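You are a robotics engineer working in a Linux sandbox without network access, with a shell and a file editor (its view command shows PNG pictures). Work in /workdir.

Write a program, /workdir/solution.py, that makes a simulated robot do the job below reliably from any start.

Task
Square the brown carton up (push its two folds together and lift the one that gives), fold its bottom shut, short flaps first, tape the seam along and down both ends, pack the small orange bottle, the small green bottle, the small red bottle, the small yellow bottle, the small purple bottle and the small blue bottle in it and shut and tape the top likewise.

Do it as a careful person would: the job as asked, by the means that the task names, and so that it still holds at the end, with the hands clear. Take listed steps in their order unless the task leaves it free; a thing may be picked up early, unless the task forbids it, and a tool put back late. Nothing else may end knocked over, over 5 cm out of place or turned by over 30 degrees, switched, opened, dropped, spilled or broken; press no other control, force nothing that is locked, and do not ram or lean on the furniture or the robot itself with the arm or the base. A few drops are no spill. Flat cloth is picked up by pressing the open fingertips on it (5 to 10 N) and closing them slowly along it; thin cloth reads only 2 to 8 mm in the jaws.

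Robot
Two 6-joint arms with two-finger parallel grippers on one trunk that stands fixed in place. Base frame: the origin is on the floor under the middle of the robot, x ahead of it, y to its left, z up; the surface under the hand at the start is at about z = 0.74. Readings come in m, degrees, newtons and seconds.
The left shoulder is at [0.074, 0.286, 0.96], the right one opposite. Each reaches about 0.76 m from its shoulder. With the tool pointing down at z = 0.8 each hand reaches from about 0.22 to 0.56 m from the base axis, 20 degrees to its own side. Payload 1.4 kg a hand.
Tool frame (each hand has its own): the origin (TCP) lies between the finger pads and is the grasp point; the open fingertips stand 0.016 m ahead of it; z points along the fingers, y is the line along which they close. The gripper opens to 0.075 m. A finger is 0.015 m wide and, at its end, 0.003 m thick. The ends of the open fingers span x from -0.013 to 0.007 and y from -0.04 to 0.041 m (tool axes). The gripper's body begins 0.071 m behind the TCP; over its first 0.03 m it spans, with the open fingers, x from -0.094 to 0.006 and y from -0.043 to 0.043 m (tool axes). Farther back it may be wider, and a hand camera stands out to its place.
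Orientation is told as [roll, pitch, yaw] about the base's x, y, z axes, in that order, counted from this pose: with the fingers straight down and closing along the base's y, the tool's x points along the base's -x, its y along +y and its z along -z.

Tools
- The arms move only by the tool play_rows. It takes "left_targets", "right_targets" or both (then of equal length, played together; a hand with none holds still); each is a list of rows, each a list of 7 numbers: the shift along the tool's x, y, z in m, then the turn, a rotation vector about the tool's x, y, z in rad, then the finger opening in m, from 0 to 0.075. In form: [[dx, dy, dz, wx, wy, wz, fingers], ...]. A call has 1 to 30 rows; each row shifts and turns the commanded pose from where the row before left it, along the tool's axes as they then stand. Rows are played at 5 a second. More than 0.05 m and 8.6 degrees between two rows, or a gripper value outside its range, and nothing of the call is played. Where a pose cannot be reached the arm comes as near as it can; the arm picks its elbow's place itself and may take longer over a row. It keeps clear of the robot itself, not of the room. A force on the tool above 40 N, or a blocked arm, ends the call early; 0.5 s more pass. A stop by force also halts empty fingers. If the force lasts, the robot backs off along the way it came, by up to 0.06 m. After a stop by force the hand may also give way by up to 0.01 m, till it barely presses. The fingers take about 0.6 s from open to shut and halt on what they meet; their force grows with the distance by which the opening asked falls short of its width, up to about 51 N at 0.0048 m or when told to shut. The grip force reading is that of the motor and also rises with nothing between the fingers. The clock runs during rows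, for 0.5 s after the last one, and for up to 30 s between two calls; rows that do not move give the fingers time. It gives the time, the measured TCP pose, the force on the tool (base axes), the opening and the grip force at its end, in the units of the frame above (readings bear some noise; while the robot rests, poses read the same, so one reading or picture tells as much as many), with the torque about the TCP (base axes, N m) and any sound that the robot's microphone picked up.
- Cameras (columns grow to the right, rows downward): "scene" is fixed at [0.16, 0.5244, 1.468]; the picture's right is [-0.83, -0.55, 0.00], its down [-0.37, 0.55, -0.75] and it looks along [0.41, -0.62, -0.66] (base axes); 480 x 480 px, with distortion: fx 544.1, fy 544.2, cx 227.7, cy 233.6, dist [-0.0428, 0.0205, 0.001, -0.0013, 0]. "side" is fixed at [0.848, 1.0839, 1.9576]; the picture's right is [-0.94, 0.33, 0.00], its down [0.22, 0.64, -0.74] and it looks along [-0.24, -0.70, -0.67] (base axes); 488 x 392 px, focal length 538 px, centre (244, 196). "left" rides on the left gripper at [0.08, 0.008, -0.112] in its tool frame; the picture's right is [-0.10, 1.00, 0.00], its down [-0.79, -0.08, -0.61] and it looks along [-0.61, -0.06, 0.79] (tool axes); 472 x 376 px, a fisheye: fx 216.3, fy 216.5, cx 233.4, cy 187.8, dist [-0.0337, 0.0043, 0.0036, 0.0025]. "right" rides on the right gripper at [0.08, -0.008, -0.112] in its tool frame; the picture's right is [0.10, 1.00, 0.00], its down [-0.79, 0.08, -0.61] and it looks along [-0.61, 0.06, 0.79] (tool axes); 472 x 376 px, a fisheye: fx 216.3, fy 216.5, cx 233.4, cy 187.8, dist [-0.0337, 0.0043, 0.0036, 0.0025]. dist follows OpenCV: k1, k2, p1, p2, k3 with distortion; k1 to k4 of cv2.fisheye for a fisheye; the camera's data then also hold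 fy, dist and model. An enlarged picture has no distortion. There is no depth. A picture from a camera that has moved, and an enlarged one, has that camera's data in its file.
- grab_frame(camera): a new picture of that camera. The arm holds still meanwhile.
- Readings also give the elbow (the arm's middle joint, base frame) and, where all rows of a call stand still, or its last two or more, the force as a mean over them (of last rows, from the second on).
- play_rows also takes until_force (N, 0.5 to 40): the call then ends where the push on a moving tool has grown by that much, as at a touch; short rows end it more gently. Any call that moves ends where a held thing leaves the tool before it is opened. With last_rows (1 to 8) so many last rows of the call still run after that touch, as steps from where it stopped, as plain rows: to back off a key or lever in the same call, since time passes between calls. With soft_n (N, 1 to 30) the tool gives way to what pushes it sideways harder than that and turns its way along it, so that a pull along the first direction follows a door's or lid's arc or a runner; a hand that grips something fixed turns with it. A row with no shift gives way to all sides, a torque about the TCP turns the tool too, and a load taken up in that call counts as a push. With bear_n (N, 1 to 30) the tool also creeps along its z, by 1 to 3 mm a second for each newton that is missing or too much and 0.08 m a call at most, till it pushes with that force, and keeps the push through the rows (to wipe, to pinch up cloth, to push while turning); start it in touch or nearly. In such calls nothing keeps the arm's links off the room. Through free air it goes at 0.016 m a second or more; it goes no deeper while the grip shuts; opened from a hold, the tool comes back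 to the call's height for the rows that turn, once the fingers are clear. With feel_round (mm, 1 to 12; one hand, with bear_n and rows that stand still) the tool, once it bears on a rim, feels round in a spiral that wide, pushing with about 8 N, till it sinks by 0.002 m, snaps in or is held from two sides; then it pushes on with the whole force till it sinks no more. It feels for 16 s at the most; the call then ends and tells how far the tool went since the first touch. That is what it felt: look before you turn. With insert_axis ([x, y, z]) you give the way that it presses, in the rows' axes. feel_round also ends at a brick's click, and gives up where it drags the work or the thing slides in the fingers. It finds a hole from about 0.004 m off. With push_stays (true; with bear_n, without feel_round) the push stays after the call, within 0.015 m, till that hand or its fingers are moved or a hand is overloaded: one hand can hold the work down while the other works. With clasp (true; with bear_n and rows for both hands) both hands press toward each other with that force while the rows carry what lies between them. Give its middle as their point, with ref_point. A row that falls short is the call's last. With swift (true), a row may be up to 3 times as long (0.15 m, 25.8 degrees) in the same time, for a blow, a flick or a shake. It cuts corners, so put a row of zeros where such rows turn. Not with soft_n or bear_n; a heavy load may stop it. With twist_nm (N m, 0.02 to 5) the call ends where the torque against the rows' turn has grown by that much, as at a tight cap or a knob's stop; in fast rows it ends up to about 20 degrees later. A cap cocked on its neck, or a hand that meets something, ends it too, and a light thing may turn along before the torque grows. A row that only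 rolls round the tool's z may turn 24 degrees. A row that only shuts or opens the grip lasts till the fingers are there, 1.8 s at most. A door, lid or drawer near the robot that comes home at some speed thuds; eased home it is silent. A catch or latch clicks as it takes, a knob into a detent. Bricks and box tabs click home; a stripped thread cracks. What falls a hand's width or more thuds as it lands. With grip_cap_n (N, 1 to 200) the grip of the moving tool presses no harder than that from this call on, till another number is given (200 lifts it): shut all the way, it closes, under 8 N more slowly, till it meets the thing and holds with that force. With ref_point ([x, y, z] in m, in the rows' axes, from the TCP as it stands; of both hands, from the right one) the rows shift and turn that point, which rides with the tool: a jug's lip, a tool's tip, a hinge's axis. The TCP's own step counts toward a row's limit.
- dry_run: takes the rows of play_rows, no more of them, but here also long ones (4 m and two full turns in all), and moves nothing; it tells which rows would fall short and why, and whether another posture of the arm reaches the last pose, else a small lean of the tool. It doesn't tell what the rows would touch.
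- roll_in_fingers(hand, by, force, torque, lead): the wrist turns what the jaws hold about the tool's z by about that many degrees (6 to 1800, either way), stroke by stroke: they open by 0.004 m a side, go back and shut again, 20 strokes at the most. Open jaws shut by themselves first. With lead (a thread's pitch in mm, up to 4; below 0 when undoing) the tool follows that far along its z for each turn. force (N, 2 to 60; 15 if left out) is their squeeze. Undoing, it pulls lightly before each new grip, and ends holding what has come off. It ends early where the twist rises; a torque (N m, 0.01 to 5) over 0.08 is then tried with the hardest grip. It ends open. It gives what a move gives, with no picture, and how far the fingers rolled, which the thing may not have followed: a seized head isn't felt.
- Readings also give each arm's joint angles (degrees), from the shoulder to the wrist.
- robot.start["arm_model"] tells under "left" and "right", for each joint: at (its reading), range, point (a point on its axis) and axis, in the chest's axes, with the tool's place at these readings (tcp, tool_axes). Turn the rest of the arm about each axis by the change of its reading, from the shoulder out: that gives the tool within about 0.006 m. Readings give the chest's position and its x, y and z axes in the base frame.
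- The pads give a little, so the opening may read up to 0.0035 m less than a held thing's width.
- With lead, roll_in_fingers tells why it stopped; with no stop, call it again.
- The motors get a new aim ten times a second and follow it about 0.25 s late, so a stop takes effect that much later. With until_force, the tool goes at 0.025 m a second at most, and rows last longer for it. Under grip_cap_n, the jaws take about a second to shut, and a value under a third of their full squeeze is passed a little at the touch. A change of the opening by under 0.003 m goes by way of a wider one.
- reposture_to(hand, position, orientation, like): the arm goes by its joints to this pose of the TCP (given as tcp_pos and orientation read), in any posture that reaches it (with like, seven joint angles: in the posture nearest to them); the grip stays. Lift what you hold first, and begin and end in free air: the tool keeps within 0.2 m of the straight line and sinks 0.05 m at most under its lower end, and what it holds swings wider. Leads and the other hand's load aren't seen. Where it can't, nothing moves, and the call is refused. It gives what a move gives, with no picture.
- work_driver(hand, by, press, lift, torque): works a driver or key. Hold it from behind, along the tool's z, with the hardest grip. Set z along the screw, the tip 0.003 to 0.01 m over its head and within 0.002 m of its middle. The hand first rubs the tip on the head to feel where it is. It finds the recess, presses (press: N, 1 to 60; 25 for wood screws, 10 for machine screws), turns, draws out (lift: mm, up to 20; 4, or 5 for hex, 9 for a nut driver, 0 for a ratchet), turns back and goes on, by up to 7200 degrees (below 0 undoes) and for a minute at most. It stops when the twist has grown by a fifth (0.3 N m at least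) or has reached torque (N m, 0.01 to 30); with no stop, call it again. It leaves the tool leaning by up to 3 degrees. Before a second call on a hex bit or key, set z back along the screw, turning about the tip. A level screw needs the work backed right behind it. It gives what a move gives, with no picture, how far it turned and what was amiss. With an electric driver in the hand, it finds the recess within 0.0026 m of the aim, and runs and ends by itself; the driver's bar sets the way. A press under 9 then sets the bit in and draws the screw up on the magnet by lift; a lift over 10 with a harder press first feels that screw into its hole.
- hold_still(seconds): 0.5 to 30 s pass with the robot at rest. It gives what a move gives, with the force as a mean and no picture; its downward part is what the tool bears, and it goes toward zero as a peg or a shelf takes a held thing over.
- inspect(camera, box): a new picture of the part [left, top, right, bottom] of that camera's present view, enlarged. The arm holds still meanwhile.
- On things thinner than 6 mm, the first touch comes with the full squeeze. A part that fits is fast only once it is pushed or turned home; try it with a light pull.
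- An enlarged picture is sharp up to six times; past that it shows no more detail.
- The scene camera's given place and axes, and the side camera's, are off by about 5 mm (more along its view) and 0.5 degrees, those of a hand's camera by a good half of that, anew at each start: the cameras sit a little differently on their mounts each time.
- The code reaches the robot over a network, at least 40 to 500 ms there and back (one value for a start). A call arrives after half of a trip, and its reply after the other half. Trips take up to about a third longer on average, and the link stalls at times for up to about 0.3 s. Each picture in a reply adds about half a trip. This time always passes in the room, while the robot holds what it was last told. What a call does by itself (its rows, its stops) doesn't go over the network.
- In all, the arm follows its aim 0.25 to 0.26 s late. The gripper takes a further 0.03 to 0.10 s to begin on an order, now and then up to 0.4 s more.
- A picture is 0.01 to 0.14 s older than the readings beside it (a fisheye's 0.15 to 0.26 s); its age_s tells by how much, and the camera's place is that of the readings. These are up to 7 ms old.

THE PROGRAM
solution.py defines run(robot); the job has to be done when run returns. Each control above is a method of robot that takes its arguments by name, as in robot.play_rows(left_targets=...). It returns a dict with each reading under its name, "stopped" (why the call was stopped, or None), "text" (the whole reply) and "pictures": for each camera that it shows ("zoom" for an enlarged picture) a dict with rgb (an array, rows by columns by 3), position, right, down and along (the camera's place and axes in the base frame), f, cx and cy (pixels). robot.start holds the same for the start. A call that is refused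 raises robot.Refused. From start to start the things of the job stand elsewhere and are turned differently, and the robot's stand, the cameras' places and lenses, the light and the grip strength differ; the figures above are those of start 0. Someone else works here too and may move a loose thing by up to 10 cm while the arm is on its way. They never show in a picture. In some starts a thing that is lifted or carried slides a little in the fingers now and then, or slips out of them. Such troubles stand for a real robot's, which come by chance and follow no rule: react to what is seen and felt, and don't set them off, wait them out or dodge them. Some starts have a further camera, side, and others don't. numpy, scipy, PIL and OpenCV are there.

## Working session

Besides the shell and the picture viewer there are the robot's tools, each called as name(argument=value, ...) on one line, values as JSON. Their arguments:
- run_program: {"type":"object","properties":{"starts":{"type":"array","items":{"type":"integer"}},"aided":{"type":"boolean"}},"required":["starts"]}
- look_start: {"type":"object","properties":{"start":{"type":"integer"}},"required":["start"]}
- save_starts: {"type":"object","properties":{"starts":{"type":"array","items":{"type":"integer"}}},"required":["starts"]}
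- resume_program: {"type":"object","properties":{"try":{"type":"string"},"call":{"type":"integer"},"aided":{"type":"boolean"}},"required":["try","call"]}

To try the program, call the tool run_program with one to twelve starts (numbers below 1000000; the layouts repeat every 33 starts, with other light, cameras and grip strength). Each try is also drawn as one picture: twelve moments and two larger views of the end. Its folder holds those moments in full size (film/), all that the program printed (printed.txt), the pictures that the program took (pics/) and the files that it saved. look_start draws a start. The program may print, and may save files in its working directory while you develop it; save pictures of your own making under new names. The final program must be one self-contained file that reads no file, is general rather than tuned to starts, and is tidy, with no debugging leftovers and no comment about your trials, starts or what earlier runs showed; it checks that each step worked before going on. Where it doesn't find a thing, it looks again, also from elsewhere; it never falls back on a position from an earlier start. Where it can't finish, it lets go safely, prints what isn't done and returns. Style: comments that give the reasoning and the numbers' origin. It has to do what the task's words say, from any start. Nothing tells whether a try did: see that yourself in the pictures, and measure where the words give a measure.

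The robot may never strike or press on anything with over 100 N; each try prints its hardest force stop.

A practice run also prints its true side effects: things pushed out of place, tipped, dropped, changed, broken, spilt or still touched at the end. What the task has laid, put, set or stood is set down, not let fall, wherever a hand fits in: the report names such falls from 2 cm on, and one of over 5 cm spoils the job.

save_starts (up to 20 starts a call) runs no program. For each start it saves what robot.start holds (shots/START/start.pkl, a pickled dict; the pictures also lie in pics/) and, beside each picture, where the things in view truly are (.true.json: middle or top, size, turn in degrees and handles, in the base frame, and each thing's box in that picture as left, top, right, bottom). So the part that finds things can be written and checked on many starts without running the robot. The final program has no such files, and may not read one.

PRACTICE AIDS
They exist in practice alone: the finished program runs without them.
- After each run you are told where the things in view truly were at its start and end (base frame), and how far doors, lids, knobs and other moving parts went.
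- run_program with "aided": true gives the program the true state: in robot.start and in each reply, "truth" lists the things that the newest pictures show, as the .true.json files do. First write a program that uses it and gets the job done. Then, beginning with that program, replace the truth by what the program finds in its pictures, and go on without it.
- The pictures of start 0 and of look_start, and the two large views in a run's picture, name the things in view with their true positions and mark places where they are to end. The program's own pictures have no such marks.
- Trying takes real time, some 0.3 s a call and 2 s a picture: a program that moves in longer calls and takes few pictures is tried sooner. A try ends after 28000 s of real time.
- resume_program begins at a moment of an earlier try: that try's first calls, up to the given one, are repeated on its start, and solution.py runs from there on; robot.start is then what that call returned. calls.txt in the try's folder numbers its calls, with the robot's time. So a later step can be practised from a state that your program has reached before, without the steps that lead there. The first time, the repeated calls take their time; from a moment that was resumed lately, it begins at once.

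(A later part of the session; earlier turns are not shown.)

```bash
cd /workdir; sed -n 1,110p src/see.py | cut -c1-220; echo ......; sed -n 264,388p src/see.py
```

```text
# The carton: half the inner length and width, the walls' height, the flaps' depth and the card's thickness.
LONG, WIDE, HIGH, FLAP, CARD = 0.08, 0.055, 0.125, 0.055, 0.0035
# The moments (N m) at which a flap's crease yields, from the push that folds it. Let go, a flap springs back by nearly half.
SHORT_CREASE, LONG_CREASE = 0.19, 0.27
# The upper flaps of the standing carton, by their place in Sight.angles, and the way that each one's wall faces.
NEAR, FAR, RIGHT, LEFT = 1, 2, 3, 4
OUT = {NEAR: X, FAR: -X, RIGHT: Y, LEFT: -Y}


def panels(square=90.0, upper=(0, 0, 0, 0), lower=(0, 0, 0, 0)):
    """The carton's 12 panels as (pose, half sizes), seen from the middle of its upper rim.

    x runs along the seam. square is the angle between the walls; the flaps go in the order +x, -x, +y, -y.
    """
    across, out = vec(cosd(square), sind(square), 0), []
    for k, (middle, along) in enumerate(((LONG * X, across), (-LONG * X, -across), (WIDE * across, -X), (-WIDE * across, X))):
        half, drop = (WIDE, CARD) if k < 2 else (LONG, 0.0)
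        wall = pose(middle - HIGH / 2 * Z, axes(Z, x=along))
        out.append((wall @ pose(-CARD / 2 * Y), vec(half, CARD / 2, HIGH / 2 - drop)))
        for s, fold in ((1, upper[k]), (-1, lower[k])):
            hinge = wall @ pose(s * (HIGH / 2 - drop) * Z, rot(X, -s * fold))
            out.append((hinge @ pose(vec(0, -CARD / 2, s * FLAP / 2)), vec(half - CARD, CARD / 2, FLAP / 2)))
    return out


def placed(T, solids):
    return [(T @ S, half) for S, half in solids]


def ramp(a, low, high):
    return np.clip((a - low) / (high - low), 0, 1)


def sample(image, q):
    q = (q - 0.5).astype(np.float32)
    return cv2.remap(image, q[..., 0], q[..., 1], cv2.INTER_LINEAR)


def grid(xs, ys, zs):
    return np.stack(np.meshgrid(xs, ys, zs, indexing="ij"), -1).reshape(-1, 3)


def ring(radius, z=0.0, n=12):
    return np.array([(radius * cosd(a), radius * sind(a), z) for a in np.arange(n) * 360 / n])


def tinted(cam, hue, spread, least):
    """How surely each pixel has this hue, with at least so much colour."""
    return ramp(np.abs(wrap(cam["hue"] - hue)), spread + 8, spread) * ramp(cam["colour"], 0.6 * least, 1.4 * least)


def sorted_out(cam, casts):
    """Adds to a picture what its pixels show. Colours are log ratios to the grey table, which undoes cast and exposure."""
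    r, g, b = np.log(cv2.GaussianBlur(cam["rgb"].astype(np.float32), (0, 0), 0.7) + 3).transpose(2, 0, 1)
    values = np.dstack([r - g, g - b, g])
    table = sample(values, project(cam, grid(np.arange(0.3, 0.62, 0.01), np.arange(-0.45, 0.45, 0.01), TABLE))[None])[0]
    grey = [v[(np.hypot(v[:, 0], v[:, 1] - 0.08) < 0.18) & (v[:, 2] > np.log(70))] for v in (table, values[::5, ::5].reshape(-1, 3))]
    # A camera's exposure changes, but its cast stays. So that is taken from the picture that has shown the most of the table.
    *cast, exposure = np.median(grey[len(grey[0]) < 100], axis=0)
    casts.append((len(grey[0]), cast))
    red, yellow, light = (values - np.float32([*max(casts)[1], exposure])).transpose(2, 0, 1)
    cam = dict(cam, light=light, hue=atan2d(yellow, red), colour=np.hypot(red, yellow))
    dark = cv2.morphologyEx(np.uint8((light < -0.7) & (red + yellow < 0.2)), cv2.MORPH_OPEN, np.ones((5, 5)))
    return dict(cam, card=tinted(cam, 55, 12, 0.2) * ramp(light, -1.8, -1.5), tape=tinted(cam, 55, 12, 0.55), blue=tinted(cam, -140, 25, 0.3),
                clear=np.float32(1 - cv2.dilate(dark, np.ones((5, 5)), borderValue=1)))


def on_level(cam, pixel, z):
    """The point at height z that a pixel shows, or None if it is far off the table."""
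    P = grid(np.arange(0, 1, 0.03), np.arange(-0.9, 0.9, 0.03), z)
    p = P[np.linalg.norm(project(cam, P) - pixel, axis=1).argmin()]
    for _ in range(3):
        q = project(cam, [p, p + 0.001 * X, p + 0.001 * Y])
        p = p + np.r_[0.001 * np.linalg.lstsq((q[1:] - q[0]).T, pixel - q[0], rcond=None)[0], 0].clip(-0.03, 0.03)
    return p if np.linalg.norm(project(cam, p) - pixel) < 1 else None


def match(cams, marks, low, high):
    """The level pose, with (x, y, yaw) between low and high, in which the marks (image, points, weight) score best in the pictures."""
    chance = np.random.default_rng(0)
    tried = chance.uniform(low, high, (12000, 3))
    for spread in (0.015, 0.01, 0.007, 0.004, 0.002, 0.001, 0.0):
        x, y, c, s = tried[:, :1], tried[:, 1:2], cosd(tried[:, 2:]), sind(tried[:, 2:])
        moved = [np.stack([x + c * P[:, 0] - s * P[:, 1], y + s * P[:, 0] + c * P[:, 1], 0 * x + P[:, 2]], -1) for _, P, _ in marks]
        score = np.mean([sum(weight * sample(cam[image], project(cam, P)).mean(1) for (image, _, weight), P in zip(marks, moved)).clip(0)
                         for cam in cams], axis=0)
        tried = np.repeat(tried[np.argsort(-score)[:150]], 12, axis=0)
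        tried += chance.normal(size=tried.shape) * vec(1, 1, 800) * spread * (np.arange(len(tried)) % 12 > 0)[:, None]
    return pose(vec(*tried[0, :2], 0), rot(Z, tried[0, 2])), score.max()


def table_edge(cam):
    """The x of the table's near edge: the farthest line across the picture at which the plain grey ends."""
    xs, ys = np.arange(0.16, 0.47, 0.002), np.arange(-0.45, 0.55, 0.005)
    q = project(cam, grid(xs, ys, TABLE)).reshape(len(xs), len(ys), 2)
    light, colour, clear = (cv2.blur(sample(cam[k], q), (5, 1)) for k in ("light", "colour", "clear"))
    grey = (colour[8:] < 0.1) & (np.abs(light[8:]) < 0.4) & (np.minimum(clear[8:], clear[:-8]) > 0.9) & (colour[:-8] < 0.25)
    step = ramp(np.abs(light[6:-2] - light[2:-6]) + np.abs(colour[6:-2] - colour[2:-6]), 0.04, 0.1)
    score = (step * grey).sum(1) / (grey.sum(1) + 15)
    return xs[4:-4][score > 0.75 * score.max()][-1] - 0.003


# The bottles: their height and radius, their black caps' height and radius, and the hues of what they hold, each with its spread.
TALL, ROUND, CAP_TALL, CAP_ROUND = 0.107, 0.021, 0.015, 0.016
CAP_LEVEL = TABLE + TALL - CAP_TALL / 2
HUES = {"orange": (67, 10), "green": (125, 12), "red": (2, 12), "yellow": (92, 5), "purple": (-72, 14), "blue": (-130, 19)}


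......
class Sight:
    """Keeps track of the things on the table, and of how far the three cameras are from where they are said to be."""

    def __init__(self, arms):
        self.arms, arms.things = arms, self.things
        self.edge, self.gun, self.gun_home = None, None, None
        self.failures, self.chance = 0, np.random.default_rng(0)
        self.bottles, self.fallen, self.moved, self.packed, self.taken = {}, {}, [], {}, {}
        # The carton: its upper rim's pose, the angles of its walls and its eight flaps, and other states that it may be in after a failure.
        self.rim, self.angles, self.maybe = None, np.zeros(9), []
        self.scene_off, self.mounts, self.casts = np.zeros(6), {hand: {} for hand in HANDS}, {name: [] for name in CAMERAS}
        # The scene camera is off by about 0.5 cm and 0.5 degrees, and each joint by 1.5 degrees.
        self.doubt = np.diag(np.r_[np.full(6, 0.6), np.full(12, 1.5)] ** 2)

    def solids(self, change=np.zeros(15)):
        a = self.angles + change[6:]
        return placed(nudged(self.rim, change), panels(a[0], a[1:5], a[5:]))

    def things(self):
        """All that stands in an arm's way."""
        things = [bottle_solid(p) for p in self.bottles.values()] + [(shifted(M, ROUND * Z), vec(TALL / 2, ROUND, ROUND)) for M in self.fallen.values()]
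        home = self.gun if self.gun_home is None else self.gun_home
        if self.edge is not None:
            # The instruction card leans back from 0.4 m behind the table's edge.
            things.append((pose(vec(self.edge + 0.45, 0, TABLE + 0.11), rot(Y, 20)), vec(0.01, 0.22, 0.125)))
        if home is not None:
            # The job's part of the table ends with the tape gun. Further left lie other things, such as folded shirts.
            things.append((pose(vec(self.edge + 0.33, home[1, 3] + 0.425, TABLE)), vec(0.3, 0.3, 0.05)))
        return things + ([] if self.gun is None else gun_solids(self.gun)) + ([] if self.rim is None else self.solids())

    def corrected(self, name, cam, change=np.zeros(6)):
        if name in HANDS:
            q = ik(name, self.arms.read(name))
            M = fk(name, q + change) @ inv(fk(name, q - self.arms.off[name]))
        else:
            M = nudged(pose(cam["position"]), self.scene_off + change) @ pose(-np.asarray(cam["position"]))
        return dict(cam, position=apply(M, cam["position"]), **{k: M[:3, :3] @ cam[k] for k in ("right", "down", "along")})

    def picture(self, name):
        """A new picture, in which what the arms hide is marked as not clear."""
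        cam = sorted_out(self.arms.robot.grab_frame(camera=name)["pictures"][name], self.casts[name])
        if name in HANDS:
            T, errors = self.arms.reading(name), self.mounts[name]
            # Something dark behind a finger spoils that measure, so it is the median over all the places that the hand has looked from.
            if self.arms.width(name) > OPEN - 0.0006:
                errors[tuple(np.round(T[:3, 3] / 0.03))] = mount_error(cam, T)
            cam["position"] = cam["position"] + T[:3, :3] @ np.median(list(errors.values()) or [NONE], axis=0)
        for hand in set(HANDS) - {name}:
            for p, r in zip(*body(hand, self.arms.read(hand))):
                depth = (p - cam["position"]) @ cam["along"]
                if r > 0.035 and depth > 0.08:
                    cv2.circle(cam["clear"], project(cam, p).clip(-9999, 9999).astype(int), int(0.036 * cam["f"] / np.linalg.norm(p - cam["position"])), 0, -1)
        return cam

    def view(self, name):
        return self.corrected(name, self.picture(name))

    def seat(self):
        """Sets the carton's model down on the table."""
        low = min(T[2, 3] - np.abs(T[2, :3]) @ half for T, half in self.solids())
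        self.rim = shifted(self.rim, (TABLE - low) * Z)

    def find(self, cam):
        """Moves the carton, in its present shape, to where it best covers the card in a picture."""
        P = edge_points(self.solids())[::7]
        middle = (P.min(0) + P.max(0)) / 2
        marks = [("card", middle * Z + size * (P - middle), weight) for size, weight in ((0.93, 1), (1.2, -0.5))]
        self.rim = match([cam], marks, (self.edge, -0.3, -90), (self.edge + 0.38, 0.4, 90))[0] @ shifted(self.rim, -level(middle))

    def fit(self, views, prior, reaches):
        """Fits the carton's edges and the cameras' errors to pictures: the share of its outline found, the changes, their weights."""
        x = np.zeros(33)
        for reach in reaches:
            solids = self.solids(x[:15])
            P = edge_points(solids)
            moved = [edge_points(self.solids(x[:15] + 0.05 * k)) for k in np.eye(15)]
            H, g, counts = prior.copy(), -prior @ x, []
            for name, view in views.items():
                own = slice(15 + 6 * CAMERAS.index(name), 21 + 6 * CAMERAS.index(name))
                cam = self.corrected(name, view, x[own])
                i, normal, offset, weight, seen = edge_offsets(cam, solids, reach)
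                q, J = project(cam, P[i]), np.zeros((33, len(i)))
                J[:15] = [((project(cam, M[i]) - q) * normal).sum(1) / 0.05 for M in moved]
                J[own] = [((project(self.corrected(name, view, x[own] + 0.05 * k), P[i]) - q) * normal).sum(1) / 0.05 for k in np.eye(6)]
                counts.append(((weight[seen] > 0.4).sum(), seen.sum() + 5))
                weight = weight / (1 + reach) ** 2
                H, g = H + J * weight @ J.T, g + J * weight @ offset
            x = x + np.linalg.solve(H, g)
        found, expected = np.transpose(counts)
        return (found.sum() / expected.sum() + max(found / expected)) / 2, x, H, self.rim, self.angles

    def look(self, *names, shift=1.5, turn=6.0, angles=(4, 4, 4, 4, 4), lift=0.0, held=False):
        """Fits the carton to new pictures. The numbers say how far it may be from the last estimate (cm, degrees)."""
        if not lift:
            self.seat()
        if MOCK and self.rim is not None and (self.gun is not None or self.bottles or self.packed): self.arms.robot.n += len(names); return {}  # DBG
        views = {n: self.picture(n) for n in names}
        prior = np.diag(np.r_[shift, shift, lift, 5 * lift, 5 * lift, turn, angles, np.zeros(22)] ** 2 + 1e-6)
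        # An arm's error changes with its posture and with the play in its joints.
        drift = np.r_[np.zeros(6), np.tile(vec(0.3, 0.3, 0.3, 0.8, 0.8, 0.8), 2)] * np.repeat([n in names for n in CAMERAS], 6)
        prior[15:, 15:] = self.doubt + np.diag(drift ** 2)
        prior, guesses, best = np.linalg.inv(prior), [(self.rim, self.angles)] + self.maybe, (-1,)
        # A fit that begins 14 pixels wide may be drawn off by the drawings on the instruction card, so a poor one is begun again at 5.
        # If still little of its outline is where it should be, a loose carton is searched for all over the table.
        for name, first, poor in [(None, 0, 0.6), (None, 3, 0.75)] + [(name, 0, 0.6) for name in names if not held]:
            for self.rim, self.angles in guesses if best[0] < poor else ():
                if name:
                    self.find(self.corrected(name, views[name]))
                other = self.fit(views, prior, (14, 10, 7, 5, 3.5, 2.5, 1.8, 1.3)[first:])
                if best[0] > 0: print("   refind", name, round(best[0], 2), round(other[0], 2))  # DBG
                best = other if other[0] > best[0] + (0.1 if name or first else 0.03) else best
        share, x, H, self.rim, self.angles = best
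        # The hand that holds the carton tells its place better than a poor fit does.
        if held and share < 0.55:
            report(self, views, share)  # DBG
            return {}
        if share < 0.3:
            report(self, views, share)  # DBG
            raise Trouble("the carton is not to be seen as it should be")
        self.rim, self.angles, self.maybe = nudged(self.rim, x), self.angles + x[6:15], []
        self.scene_off, self.doubt = self.scene_off + x[15:21], np.linalg.inv(H)[15:, 15:]
        for h, change in zip(HANDS, x[21:].reshape(2, 6)):
            self.arms.correct(h, self.arms.off[h] + change)
        report(self, views, share)  # DBG
        return {name: self.corrected(name, view) for name, view in views.items()}
```

```bash
cd /workdir; grep -n "^def " src/job2.py; awk '/^def shut/,/^def stowed|^def standing/' src/job2.py | head -150; grep -n "def state" -A22 src/dbg.py; grep -n "def skew" -A8 src/dbg.py; cat tools/p
```

```text
12:def gun_balls(grip):
16:def gun_stand(S):
22:def take_gun(A, S, grip):
49:def put_gun(A, S, G, grip):
65:def ready_gun(A, S):
71:def return_gun(A, S):
78:def facing(flap, angle):
82:def flap_point(flap, angle, along, depth, off):
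169:def from_left(lean):
174:def spread(A, S, hand, flap):
190:def fold_short(A, S):
215:def right_fold(S):
223:def cover(A, S, right):
240:def straddle(S):
247:def fold_long(A, S, right):
270:def roll_tape(A, S, seat, offset):
375:def taped(S, cam, xs, zs):
382:def seam_taped(S, *cams):
386:def tape(A, S):
402:def is_taped(A, S):
416:def clasp(A, S, depth, roll=0.0, squeeze=4.5):
463:def astray(S):
468:def arrange(A, S):
481:def shut(A, S):
507:def turn_over(A, S):
518:def next_slot(S):
527:def standing(S, hold, foot, tilt, yaw):
533:def roomiest(S, hold, foot, yaws=(0, 20, -20, 45, 70, 90)):
551:def stow(A, S, colour):
595:def pack(A, S):
602:def worked(step, A, *more):
613:def withdraw(A, hand):
619:def let_go(A, S):
634:def take_stock(A, S):
657:def achieved(step, A, S):
def shut(A, S):
    """Folds the upper end shut, short flaps first, and tapes it."""
    ready_gun(A, S)
    arrange(A, S)
    right = right_fold(S)
    if S.angles[RIGHT] > 35 and seam_taped(S, S.view("scene")).mean() > 0.4:
        if is_taped(A, S):
            return
        # A strip that has come out too short holds the flaps down for the next one.
        rest(A, *HANDS)
        S.angles[1:5] = 90
        straddle(S).land(0, 0)
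        A.move("right", push=-13 * Z)
    else:
        # Without tape no long flap stays below 55 degrees.
        S.angles[[RIGHT, LEFT]] = S.angles[[RIGHT, LEFT]].clip(max=55)
        if S.angles[RIGHT] < 35:
            fold_short(A, S)
            cover(A, S, right)
        else:
            right.come()
        fold_long(A, S, right)
    tape(A, S)
    check(is_taped(A, S), "the strip of tape is broken or too short")


def turn_over(A, S):
    """Stands the carton on its taped end, by two quarter turns: that is as far as the left wrist rolls."""
    if S.angles[5] < 45:
        S.rim, S.angles = S.rim @ pose(-HIGH * Z, rot(Y, 180)), np.r_[180 - S.angles[0], np.zeros(4), np.full(4, 90)]
    arrange(A, S)
    for _ in range(4):
        if S.rim[2, 2] < 0.5:
            clasp(A, S, 0.056 if S.rim[2, 2] < -0.5 else 0.045, -90)
    check(S.rim[2, 2] > 0.5, "the carton does not turn over")


def next_slot(S):
    """Where the next bottle's foot goes, seen from the rim: first the corners, 6 mm from the walls, then the gaps between them."""
    if len(S.packed) < 4:
        return grid((-0.053, 0.053), (-0.028, 0.028), 0)[len(S.packed)]
    spots = grid(np.arange(-0.02, 0.021, 0.002), -0.028 if len(S.packed) == 4 else np.arange(0.018, 0.032, 0.002), 0)
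    gaps = np.c_[np.linalg.norm(spots[:, None] - list(S.packed.values()), axis=2) - ROUND, WIDE - spots[:, 1]]
    return spots[np.exp(-gaps / 0.002).sum(1).argmin()]


def standing(S, hold, foot, tilt, yaw):
22:def state(A, tag='', hands=HANDS, r=None):
23-    t = TRUTH
24-    s = '%s #%d' % (tag, A.robot.n)
25-    for h in hands:
26-        e = -A.miss(h) * 1000
27-        w = np.degrees(rotvec(A.read(h)[:3, :3] @ A.goal[h][:3, :3].T))
28-        s += ' | %s e(%.0f %.0f %.0f; %.0f %.0f %.0f) F(%.1f %.1f %.1f) w%.1f' % (h[0], *e, *w, *A.force(h), A.width(h) * 1000)
29-    c = truth(A.last).get('brown carton')
30-    if c: s += ' | C %s y%.0f t%.0f' % (c['centre'], c.get('yaw', 999), c.get('tilt', 999))
31-    for n, v in sorted(truth(A.last).items()):
32-        if 'wall' in n and ' W' not in s: s += ' W%.0f' % (180 - v['now'] if 'back' in n else v['now'])
33-        if 'flap' in n and abs(v['now']) > 2: s += ' %s%.0f' % (''.join(w[0] for w in n.split()[2:]).replace('bf', 'B').replace('tf', 'T'), v['now'])
34-    g = t.get('blue tape gun')
35-    if g and abs(g['centre'][2] - 0.769) > 0.001: s += ' | G %s y%.0f t%.0f' % (g['centre'], g['yaw'], g['tilt'])
36-    for l in A.last['text'].split('\n'):
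37-        if not l.startswith(('left_', 'right_', 'chest', 'time_s', 'stop', 'left hand out', 'right hand out')) and 'joints allow' not in l: s += '\n      > ' + l
38-    print(s)
39-import os
40-RUNNO = int(os.path.basename(os.getcwd()).split('_')[0]) if '/runs/' in os.getcwd() else 0
41-STARTNO = int(os.getcwd().split('start')[-1].split('_')[0]) if RUNNO else 0
42-VAR = STARTNO // 33 % 4
43-class Logged:
44-    def __init__(s, robot):
89:def skew(): return ([90] + [180 - v['now'] if 'back' in n else v['now'] for n, v in TRUTH.items() if 'wall' in n])[-1]
90-def rim():
91-    c = TRUTH['brown carton']; R = rot(Z, c['yaw']); w = skew()
92-    return pose(c['centre'] + R @ vec(0.055 * cosd(w), 0.0018 + 0.055 * sind(w), 0.0625), R)
93-def report(S, cams, good):
94-    W = S.solids(); c = TRUTH.get('brown carton', dict(centre=NONE, yaw=0)); T = min((W[6][0], W[9][0]), key=lambda T: np.linalg.norm(T[:3, 3] - c['centre']))
95-    print('  look#%d %s q%s K(%.3f %.3f %.3f; %.0f) %s err(%.0f %.0f %.0f; %.0f)' % (S.arms.robot.n, ''.join(n[0] for n in cams), np.round(good, 2), *S.rim[:3, 3], atan2d(S.rim[1, 0], S.rim[0, 0]), ' '.join('%.0f' % a for a in S.angles), *(T[:3, 3] - c['centre']) * 1000, wrap(2 * (atan2d(T[1, 0], T[0, 0]) - c['yaw'])) / 2),
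96-          *[S.arms.off[n].round(1) for n in cams if n in HANDS])
97-    s = np.linspace(-1, 1, 9); o = np.ones(9); P = np.vstack([np.c_[s, -o, o], np.c_[o, -o, -s], np.c_[-s, -o, -o], np.c_[-o, -o, s]])
#!/bin/bash
# p RUN starts: the squaring part of the logs
r=$1; shift; for s in "$@"; do echo "---- $s"; sed -n '/th=/,$p' /workdir/runs/${r}_start$s/out.txt | grep -v "File \|^    \(push\|go\|A\.\|raise\|return\|\^\|~\)\|stops so far" | sed 's/ W[0-9]*//; s/; [-0-9 ]*) F/) F/g' | cut -c1-170; done
```

```bash
cd /workdir; sed -n 410,480p src/job2.py; grep -n "FLAT\b" src/*.py | head; grep -n "held=\|lift=" src/job*.py src/gun.py; tools/p 071 5 104 | head -70
```

```text
    cams = S.look(*HANDS, shift=0.7, turn=3, angles=(1, 0, 0, 0, 0))
    for hand in HANDS: taped(S, cams[hand], -SIDE[hand] * (LONG + CARD), np.arange(-0.04, -0.081, -0.005))  # DBG
    ends = [taped(S, cams[hand], -SIDE[hand] * (LONG + CARD), np.linspace(-0.008, -0.052, 9)) for hand in HANDS]
    return min(np.mean(part) for part in (seam | seam_taped(S, *cams.values()), *ends)) > 0.8


def clasp(A, S, depth, roll=0.0, squeeze=4.5):
    """Takes the carton between the hands at depth under its rim, rolls it about that line, and brings it to the work place.

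    The two fingertips of the open left hand turn it; the shut right hand is the bearing on the other side.
    """
    def middle():
        return pose(apply(S.rim, -depth * Z), axes(Z, y=-S.rim[:3, 1]))

    def hands(M, s, off=0.0):
        wall, lean = (WIDE + CARD + off) * Y, roll * (s - 0.5) / 5 - 24 - back * (1 - s)
        return (M @ at(wall + off * Z, rot(Y, roll * (s - 0.5)) @ rot(X, -54) @ axes(-Z, x=Y), TIP - 0.005 * X),
                M @ at(off * Z - wall, rot(Z, swing * (1 - s)) @ rot(Y, lean) @ rot(X, 48) @ axes(-Z, x=Y), TIP + 0.005 * X))

    for _ in range(3):
        guess = middle()
        # Where the carton stands far off or askew, the right wrist has to lean back and swing round.
        for back, swing, _ in sorted(grid((0, 15, 30), range(-36, 37, 12), 0), key=np.linalg.norm):
            leeway = min(margin(hand, T) for off in (0, 0.03) for hand, T in zip(HANDS, hands(guess, 0, off)))
            if leeway > 8:
                break
        check(leeway > 0, "the carton stands out of reach")
        for hand, T, opening in zip(HANDS, hands(guess, 0, 0.03), (OPEN, 0)):
            A.travel(hand, T, opening)
        S.look(*CAMERAS, angles=(1, 2, 2, 2, 2))
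        if gap(middle(), guess)[0] < 0.025:
            break
    start, end = middle(), work_place(S) @ pose(NONE, rot(Z, 180))
    A.both(*(shifted(T, -0.01 * Z) for T in hands(start, 0, 0.01)), speed=0.06)
    for hand in HANDS:
        A.settle(hand, 0.003)
    A.both(*hands(start, 0), np.outer((-1, 1), squeeze * start[:3, 1]), speed=0.02)
    state(A, "clasped")  # DBG
    grip, paths, S.maybe = inv(start) @ S.rim, {hand: [] for hand in HANDS}, [(S.rim, S.angles)]
    for s, lift in [(0, 0.004), (0, 0.008)] + [(s, 0.012) for s in np.linspace(0, 1, 21)] + [(1, 0.006), (1, 0), (1, -0.004)]:
        M = blend(start, shifted(end, start[2, 3] * Z), s)
        S.rim = M @ pose(NONE, rot(Y, roll * s)) @ grip
        S.seat()
        for hand, T in zip(HANDS, hands(shifted(middle(), lift * bool(roll) * Z), s)):
            paths[hand].append((T, A.grip[hand], -SIDE[hand] * squeeze * M[:3, 1]))
    for part in (slice(0, 9), slice(9, 16), slice(16, 23), slice(23, None)):
        A.follow({hand: path[part] for hand, path in paths.items()}, *HANDS, normal=end[:3, 1])
    state(A, "rolled")  # DBG
    A.ease_off(*HANDS)
    A.both(*hands(middle(), 1, 0.03), speed=0.05)
    S.look(*CAMERAS, angles=(1, 2, 2, 2, 2))


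def astray(S):
    """The stroke with the tape gun leaves the arms only 0.02 m and 6 degrees of latitude."""
    return S.rim[2, 2] > 0.5 and (gap(S.rim, shifted(work_place(S), S.rim[2, 3] * Z)) > vec(0.022, 6)).any()


def arrange(A, S):
    """Before each stage: the bottles have to be out of the way, and the carton where both hands reach round it."""
    rest(A, *HANDS)
    S.look("scene", "right", angles=(1, 3, 3, 3, 3))
    for name in ("scene", "right") if S.bottles else ():
        spot_bottles(S, S.view(name))
    make_room(A, S)
    for _ in range(2):
        if astray(S):
            # Till its bottom is taped, the carton folds up again under more than 4 N.
            clasp(A, S, 0.05, squeeze=4.5 if S.angles[5] > 45 else 2.5)


src/job1.py:69:    return S.rim @ inv(FLAT)
src/job1.py:88:        S.rim, S.angles = pose(TABLE * Z, rot(Z, -90)) @ FLAT, np.r_[2, np.zeros(8)]
src/see.py:261:FLAT = pose(vec(WIDE, -HIGH / 2, 0.0055), rot(X, 90))
src/job1.py:509:    pinch(A, S, "left", lambda: S.rim @ crease(S.angles[0], -1) @ grip, 0.04, shift=0.9, turn=4, angles=(1, 0, 0, 5, 0), lift=0.8, held=True)
src/job1.py:558:    S.look("scene", "left", held=True)
---- 5
down th=2.0 #31 | l e(-2 0 4) F(-0.4 1.5 5.7) w0.0 | r e(-7 -4 -5) F(-1.7 -1.2 8.0) w8.0 | C [0.481, 0.116, 0.742] y-89 t0
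touch th=2.0 #32 | l e(0 -4 5) F(-0.2 10.4 0.7) w0.0 | r e(-8 -1 -4) F(-2.2 -9.5 9.9) w7.2 | C [0.481, 0.103, 0.742] y-88 t0
a10 th=2.0 #33 | l e(-9 -3 -9) F(-0.3 11.6 -1.3) w0.0 | r e(-8 1 -3) F(-0.6 -13.6 10.7) w6.8 | C [0.475, 0.103, 0.75] y-86 t3
   twist 34 18
a18 th=2.2 #34 | l e(-18 -1 -17) F(0.2 17.6 -0.2) w0.0 | r e(-9 2 -4) F(-1.0 -17.2 12.4) w5.7 | C [0.47, 0.102, 0.758] y-84 t6
   twist 35 19
a24 th=12.6 #35 | l e(-18 1 -24) F(0.4 21.5 1.1) w0.0 | r e(-9 3 -4) F(-1.0 -20.3 12.3) w5.3 | C [0.469, 0.1, 0.759] y-84 t12
   twist 36 19
a28 th=15.0 #36 | l e(-21 4 -29) F(-0.8 21.8 2.1) w0.0 | r e(-9 3 -4) F(-0.6 -19.6 14.9) w5.3 | C [0.468, 0.1, 0.761] y-84 t14
a50 th=48.9 #37 | l e(-14 3 -0) F(-2.5 11.3 8.8) w0.0 | r e(-8 -1 -4) F(-2.0 -8.7 9.3) w6.1 | C [0.472, 0.08, 0.801] y-85 t47
a70 th=77.1 #38 | l e(-8 -10 9) F(-2.3 6.2 11.1) w0.0 | r e(-8 -2 -4) F(-1.2 -5.8 10.4) w6.5 | C [0.475, 0.049, 0.82] y-84 t74
a88 th=100.2 #39 | l e(-2 -18 6) F(-1.2 1.5 9.8) w0.0 | r e(-8 -3 -5) F(-1.8 -3.4 9.7) w7.2 | C [0.478, 0.019, 0.823] y95 t96
eased th=100.6 #41 | l e(-2 -18 6) F(-1.2 1.6 10.1) w0.0 | r e(0 -0 2) F(-0.9 -3.6 7.6) w7.2 | C [0.478, 0.019, 0.823] y95 t96
right gone th=96.7 #42 | l e(-2 -19 6) F(-0.5 1.0 9.8) w0.0 | r e(-2 -2 -7) F(-1.1 0.3 -0.3) w8.0 | C [0.478, 0.018, 0.823] y95 t97
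a112 th=120.4 #43 | l e(0 -15 -0) F(-2.8 0.9 4.1) w0.0 | r e(-2 -3 -7) F(-0.4 -0.4 -0.2) w8.0 | C [0.481, -0.013, 0.813] y95 t120
a138 th=135.0 #44 | l e(2 -17 14) F(-2.7 0.5 6.3) w0.0 | r e(-2 -3 -7) F(-0.5 0.7 -0.7) w8.0 | C [0.484, -0.046, 0.813] y95 t149
held th=135.0 #45 | l e(2 -19 13) F(-1.9 -0.3 6.3) w0.0 | r e(-1 -4 -6) F(-0.8 0.3 -0.3) w8.0 | C [0.484, -0.047, 0.813] y95 t150
back th=93.1 #46 | l e(-8 5 -18) F(1.9 -1.5 -0.3) w0.0 | r e(-1 -4 -6) F(-0.3 0.4 0.0) w8.0 | C [0.476, 0.032, 0.823] y97 t93
off th=91.9 #48 | l e(-4 2 -8) F(-0.5 -0.2 -0.5) w0.0 | r e(-1 -4 -6) F(-1.6 0.5 -0.1) w8.0 | C [0.476, 0.034, 0.824] y97 t92
== 2clasp @49 t=104
  look#54 slr q0.93 K(0.424 -0.037 0.823; 90) 90 0 1 1 -0 0 -0 0 -0 err(4 -8 -1; -7) [ 0.2 -1.2  1.2 -2.5 -1.8  2. ] [-0.8  0.5 -1.3  2.7  1.9  0.6]
clasped #59 | l e(3 -1 4) F(-1.6 4.8 2.1) w74.9 | r e(-1 1 2) F(2.0 -4.3 -2.1) w0.0 | C [0.477, 0.034, 0.823] y-83 t88
rolled #63 | l e(0 -2 7) F(-1.8 4.3 2.7) w74.9 | r e(3 2 9) F(1.4 -4.9 3.6) w0.0 | C [0.403, 0.062, 0.858] y-153 t90
   refind None 0.87 0.13
  look#68 slr q0.87 K(0.433 0.005 0.920; -154) 91 1 0 0 -1 0 -0 0 0 err(4 -7 -0; -1) [ 0.6 -1.1  1.8 -2.7 -0.5  2.1] [-0.8  0.8 -1.1  2.3  1.5  1. ]
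stood th=91.3 #68 | l e(-1 0 -3) F(-0.8 -0.6 -0.5) w74.9 | r e(-3 1 8) F(-3.1 0.1 -0.1) w0.0 | C [0.403, 0.062, 0.858] y-153 t90
---- 104
down th=2.0 #30 | l e(-4 -0 1) F(-0.8 0.9 4.8) w0.0 | r e(-5 -4 -4) F(-0.8 -0.7 7.5) w8.0 | C [0.481, 0.116, 0.742] y-89 t0
touch th=2.0 #31 | l e(-5 -5 2) F(0.9 9.1 0.9) w0.0 | r e(-6 -0 -3) F(0.3 -8.1 8.1) w7.2 | C [0.48, 0.103, 0.742] y-88 t0
a10 th=2.0 #32 | l e(-11 -4 -11) F(0.1 11.1 -0.7) w0.0 | r e(-7 1 -3) F(-0.7 -12.1 10.0) w6.8 | C [0.478, 0.103, 0.751] y-87 t3
a18 th=10.1 #33 | l e(-19 -4 -16) F(-1.8 18.1 1.1) w0.0 | r e(-7 2 -3) F(0.3 -16.7 10.9) w6.1 | C [0.472, 0.101, 0.757] y-85 t10
   twist 34 19
a24 th=15.0 #34 | l e(-21 -1 -22) F(-1.5 23.0 1.6) w0.0 | r e(-8 4 -4) F(0.7 -20.3 11.4) w5.3 | C [0.471, 0.1, 0.761] y-85 t14
   twist 35 19
a28 th=20.5 #35 | l e(-22 -1 -18) F(-2.2 23.5 4.6) w0.0 | r e(-7 4 -4) F(0.4 -20.1 13.9) w5.3 | C [0.471, 0.098, 0.768] y-84 t19
a50 th=49.6 #36 | l e(-16 0 -1) F(-2.5 11.7 9.0) w0.0 | r e(-7 -1 -4) F(-0.6 -8.6 9.0) w6.1 | C [0.473, 0.079, 0.801] y-85 t48
a70 th=77.8 #37 | l e(-11 -13 7) F(-1.3 6.4 11.4) w0.0 | r e(-6 -1 -4) F(-0.2 -6.7 10.0) w6.5 | C [0.476, 0.048, 0.82] y-85 t75
a88 th=99.8 #38 | l e(-6 -18 2) F(-1.5 3.0 10.4) w0.0 | r e(-6 -2 -4) F(-0.1 -3.5 10.3) w7.2 | C [0.479, 0.019, 0.823] y95 t96
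eased th=100.5 #40 | l e(-6 -20 2) F(-2.3 1.2 10.4) w0.0 | r e(1 -0 2) F(0.9 -2.4 6.1) w7.6 | C [0.479, 0.019, 0.823] y95 t96
right gone th=96.7 #41 | l e(-6 -21 3) F(-1.9 1.4 9.7) w0.0 | r e(-1 -1 -1) F(-2.7 0.1 -0.5) w8.0 | C [0.479, 0.018, 0.823] y95 t97
a112 th=118.8 #42 | l e(-3 -13 -2) F(-1.5 0.4 5.7) w0.0 | r e(-1 -1 -1) F(-2.1 1.1 0.2) w8.0 | C [0.482, -0.011, 0.814] y95 t119
a138 th=135.0 #43 | l e(-0 -16 10) F(-1.9 -0.1 6.1) w0.0 | r e(-1 -1 -1) F(-2.1 1.3 -1.0) w8.0 | C [0.485, -0.045, 0.812] y95 t148
held th=135.0 #44 | l e(-0 -18 10) F(-1.7 -0.5 6.1) w0.0 | r e(0 -2 0) F(-1.9 0.5 -0.4) w8.0 | C [0.485, -0.046, 0.813] y95 t149
back th=92.4 #45 | l e(-6 5 -19) F(2.2 -1.9 0.2) w0.0 | r e(1 -2 0) F(-0.5 -0.6 0.0) w8.0 | C [0.478, 0.032, 0.824] y96 t92
off th=92.0 #47 | l e(-4 0 -9) F(-0.3 0.2 -1.0) w0.0 | r e(1 -2 0) F(-2.8 0.2 0.5) w8.0 | C [0.478, 0.032, 0.824] y97 t92
== 2clasp @48 t=108
  look#53 slr q0.89 K(0.427 -0.039 0.823; 85) 90 0 1 0 -0 0 -0 0 -0 err(6 -9 -1; -12) [ 0.4 -0.5  0.6 -2.9 -2.1  2.8] [-1.2  0.9 -1.7  2.1  1.6  0.5]
clasped #58 | l e(-1 -2 3) F(-1.7 4.3 2.4) w74.9 | r e(-2 1 1) F(1.7 -4.1 -1.6) w0.0 | C [0.479, 0.034, 0.823] y-84 t90
rolled #62 | l e(1 -1 9) F(-1.8 4.4 4.3) w74.9 | r e(3 3 11) F(0.4 -5.3 3.2) w0.0 | C [0.4, 0.068, 0.858] y-153 t90
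   refind None 0.82 0.18
  look#67 slr q0.82 K(0.431 0.008 0.920; -154) 90 0 1 0 -1 0 -0 0 -0 err(7 -9 -0; -1) [ 1.  -0.4  1.  -3.1 -0.7  2.7] [-1.2  0.8 -1.4  1.9  1.5  1.5]
stood th=89.9 #67 | l e(-0 0 -2) F(0.1 -0.1 -0.6) w74.9 | r e(-2 1 8) F(-1.9 0.9 0.1) w0.0 | C [0.4, 0.068, 0.858] y-153 t90
```

```bash
cd /workdir; cat tools/ed.py tools/dev tools/final tools/mm; cat tools/off.py; sed -n 255,262p src/see.py; sed -n 1,200p tools/mock.py | cut -c1-200
```

```text
def ed(name, *pairs):
    p='/workdir/src/'+name; s=open(p).read()
    for a,b in zip(pairs[::2],pairs[1::2]):
        assert a in s, a
        s=s.replace(a,b)
    open(p,'w').write(s)
#!/bin/bash
# dev [STOP]: build the practice program
cd /workdir; sed -i "s/^STOP = .*/STOP = ${1:-99}/" src/devrun.py; tools/mk base.py see.py dbg.py job1.py job2.py devrun.py
#!/usr/bin/env python3
"""builds the finished solution.py"""
import re,subprocess
t=''.join(open('/workdir/src/'+f).read() for f in ('head.py','base.py','see.py','job1.py','job2.py','main.py'))
t=''.join(l for l in t.splitlines(True) if '# DBG' not in l)
for a in (' or MOCK','MOCK or ',' and not MOCK',' if not MOCK else S.edge'): t=t.replace(a,'')
t=re.sub(r'\n{4,}','\n\n\n',t); t=re.sub(r'([^\n])\n\ndef ',r'\1\n\n\ndef ',t)
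assert not re.search('MOCK|TRUTH|DBG|robot\.n\b',t)
open('/workdir/solution.py','w').write(t); compile(t,'s','exec'); print(t.count('\n'),'lines',max(map(len,t.split('\n'))))
subprocess.run('python3 -m pyflakes /workdir/solution.py',shell=True)
#!/bin/bash
# mm a b : two mocks side by side (SKIP=1 jumps over the squaring)
cd /workdir/tools; for n in "$@"; do python3 mock.py $n > /tmp/m$n 2>&1 & done; wait; for n in "$@"; do cat /tmp/m$n; done
"""offline: the program's names with a stand-in robot"""
import os,sys,pickle
sys.path.insert(0,'/workdir/tools')
from mock import Robot
os.chdir('/tmp'); exec(compile(open('/workdir/solution.py').read(),'solution.py','exec'))
MOCK=True
A=Arms(Robot(3)); S=Sight(A); S.edge=.3; S.angles[0]=90
def place(edge,z): S.edge=edge; S.rim=shifted(work_place(S),z*Z)
def cmd(h,T,f): A.goal[h]=T; A.lead[h]=np.zeros(6); A.twist=0; return A.command(h,T,f)
def search(f,x,step,n=1500,seed=0):
    """maximise min(f(x))"""
    r=np.random.default_rng(seed); x=np.array(x,float); g=lambda v:-np.log(np.exp(-np.array(v).clip(-200,200)/2).sum()); b=g(f(x))
    for i in range(n):
        y=x+r.normal(size=len(x))*step*r.choice([.1,.3,1])*(r.random(len(x))<.4); v=g(f(y))
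        if v>b: x,b=y,v
    print(x.round(3),np.round(f(x))); return x

def gun_solids(G):
    return placed(G, [(pose(vec(0.065, 0, 0)), vec(0.09, 0.063, GUN_HEIGHT)), (pose(vec(-0.09, -0.018, 0)), vec(0.064, 0.011, 0.016))])


# The rim of the flat carton's bottom end, seen from the middle of the wall that it lies on. Its layers gape by 2 degrees.
FLAT = pose(vec(WIDE, -HIGH / 2, 0.0055), rot(X, 90))

"""kinematic stand-in for smoke tests: mock.py start [start...]"""
import sys,pickle,runpy,json,glob,io,contextlib,time
from an import *
class Robot:
    class Refused(Exception): pass
    def __init__(s,n):
        s.start=pickle.load(open('/workdir/shots/%d/start.pkl'%(n%33),'rb')); s.T={h:rd(s.start,h) for h in HANDS}; s.w={h:.075 for h in HANDS}; s.t=0; s.n=0; s.S=None; s.m={}; s.stage=''
    def reply(s):
        s.n+=1; r=dict(time_s=s.t,stopped=None,text='',pictures=s.start['pictures'])
        for h in HANDS:
            r.update({h+'_tcp_pos':s.T[h][:3,3],h+'_orientation':Rotation.from_matrix(s.T[h][:3,:3]@DOWN).as_euler('xyz',degrees=True),h+'_ft_force':[0,0,0],h+'_moment':[0,0,0],h+'_grip_width':s.w[h],
        return r
    def play_rows(s,**k):
        hs=[h for h in HANDS if h+'_targets' in k]; n=len(k[hs[0]+'_targets']); assert 1<=n<=30; worst=np.ones(3)
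        th=[] if s.S is None or s.S.rim is None else s.S.things()[:-12]
        for i in range(n):
            for h in hs:
                r=np.array(k[h+'_targets'][i]); assert np.linalg.norm(r[:3])<=.05 and np.degrees(np.linalg.norm(r[3:6]))<=8.6 and 0<=r[6]<=.075,r
                s.T[h]=s.T[h]@pose(r[:3],Rotation.from_rotvec(r[3:6]).as_matrix()); s.w[h]=r[6]
            if i%2 and i<n-1: continue
            B=[body(h,s.T[h],s.w[h]) for h in HANDS]; s.m[s.stage]=np.minimum(s.m.get(s.stage,99),[margin(h,s.T[h]) if n<14 else 99 for h in HANDS])
            worst=np.minimum(worst,(apart(*B),min(room(b,FIXED[1:]) for b in B),min(room(B[HANDS.index(h)],th) if not len(s.S.arms.held[h]) and n>1 else 1 for h in hs) if th else 1))
        if (worst<(.008,.015,-.004)).any(): print('   call %d after %s: arms, plate, things'%(s.S.arms.robot.n+1 if s.S else 0,vars(s).get('tag')),(worst*1000).round())
        s.t+=n*.2+.8; return s.reply()
    def __getattr__(s,name):
        def f(**k):
            r=s.reply(); r['pictures']=dict(r['pictures'],zoom=r['pictures']['scene']); return r
        return f
if __name__=='__main__':
    for n in map(int,sys.argv[1:]):
        g={}; exec(compile(open('/workdir/solution.py').read(),'solution.py','exec'),g); g['STARTNO']=n; g['VAR']=n//33%4; g['state']=lambda A,tag='',*a,**k:setattr(r,'tag',tag); g['MOCK']=True; Ar=g[
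        os.chdir('/tmp'); r=Robot(n); T=things(n); t0=time.time()
        g['check']=g['report']=g['spotted']=lambda *a:None
        def spot(S,name):
            r.S=S
            if not S.bottles and not S.packed: S.bottles={c:vec(*T['small %s bottle'%c]['centre'][:2],.8395) if 'small %s bottle'%c in T else vec(.45,-.45,.8395) for c in g['HUES']}
            return dict(S.bottles)
        def gun(cam):
            if r.S is not None: return r.S.gun
            t=T.get('blue tape gun',dict(centre=[0.537,0.359,0.769],yaw=13)); return pose(t['centre'],rot(Z,t['yaw']))
        g['overlook']=(lambda f: lambda A,S,h,*y:(f(A,S,h,*y),setattr(S,'gun',S.gun if S.gun is not None else gun(0))))(g['overlook']); g['spot_bottles']=spot; g['gun_in']=gun; g['mark']=lambda A,name
        pr=g['print']; g['print']=lambda *a:pr(*a,*([r.stage,r.tag] if a[0].strip() in ('parted','twist','limit','tight travel') else [])) if a[0].strip() not in ('packed','gun','spot')  else 0
        if os.environ.get('SKIP'):
            def jump(A,S): g['make_room'](A,S); S.rim,S.angles=shifted(g['work_place'](S),.92*Z),np.r_[90.,np.zeros(8)]; g['rest'](A,*HANDS)
            g['STEPS'][1]=('',jump)
        g['run'](r); print(' '.join('%s(%d %d)'%(k[:5],*v) for k,v in r.m.items())); print('mock',n,'ok %.0f s %d calls, cpu %.0f'%(r.t,r.n,time.time()-t0))
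```

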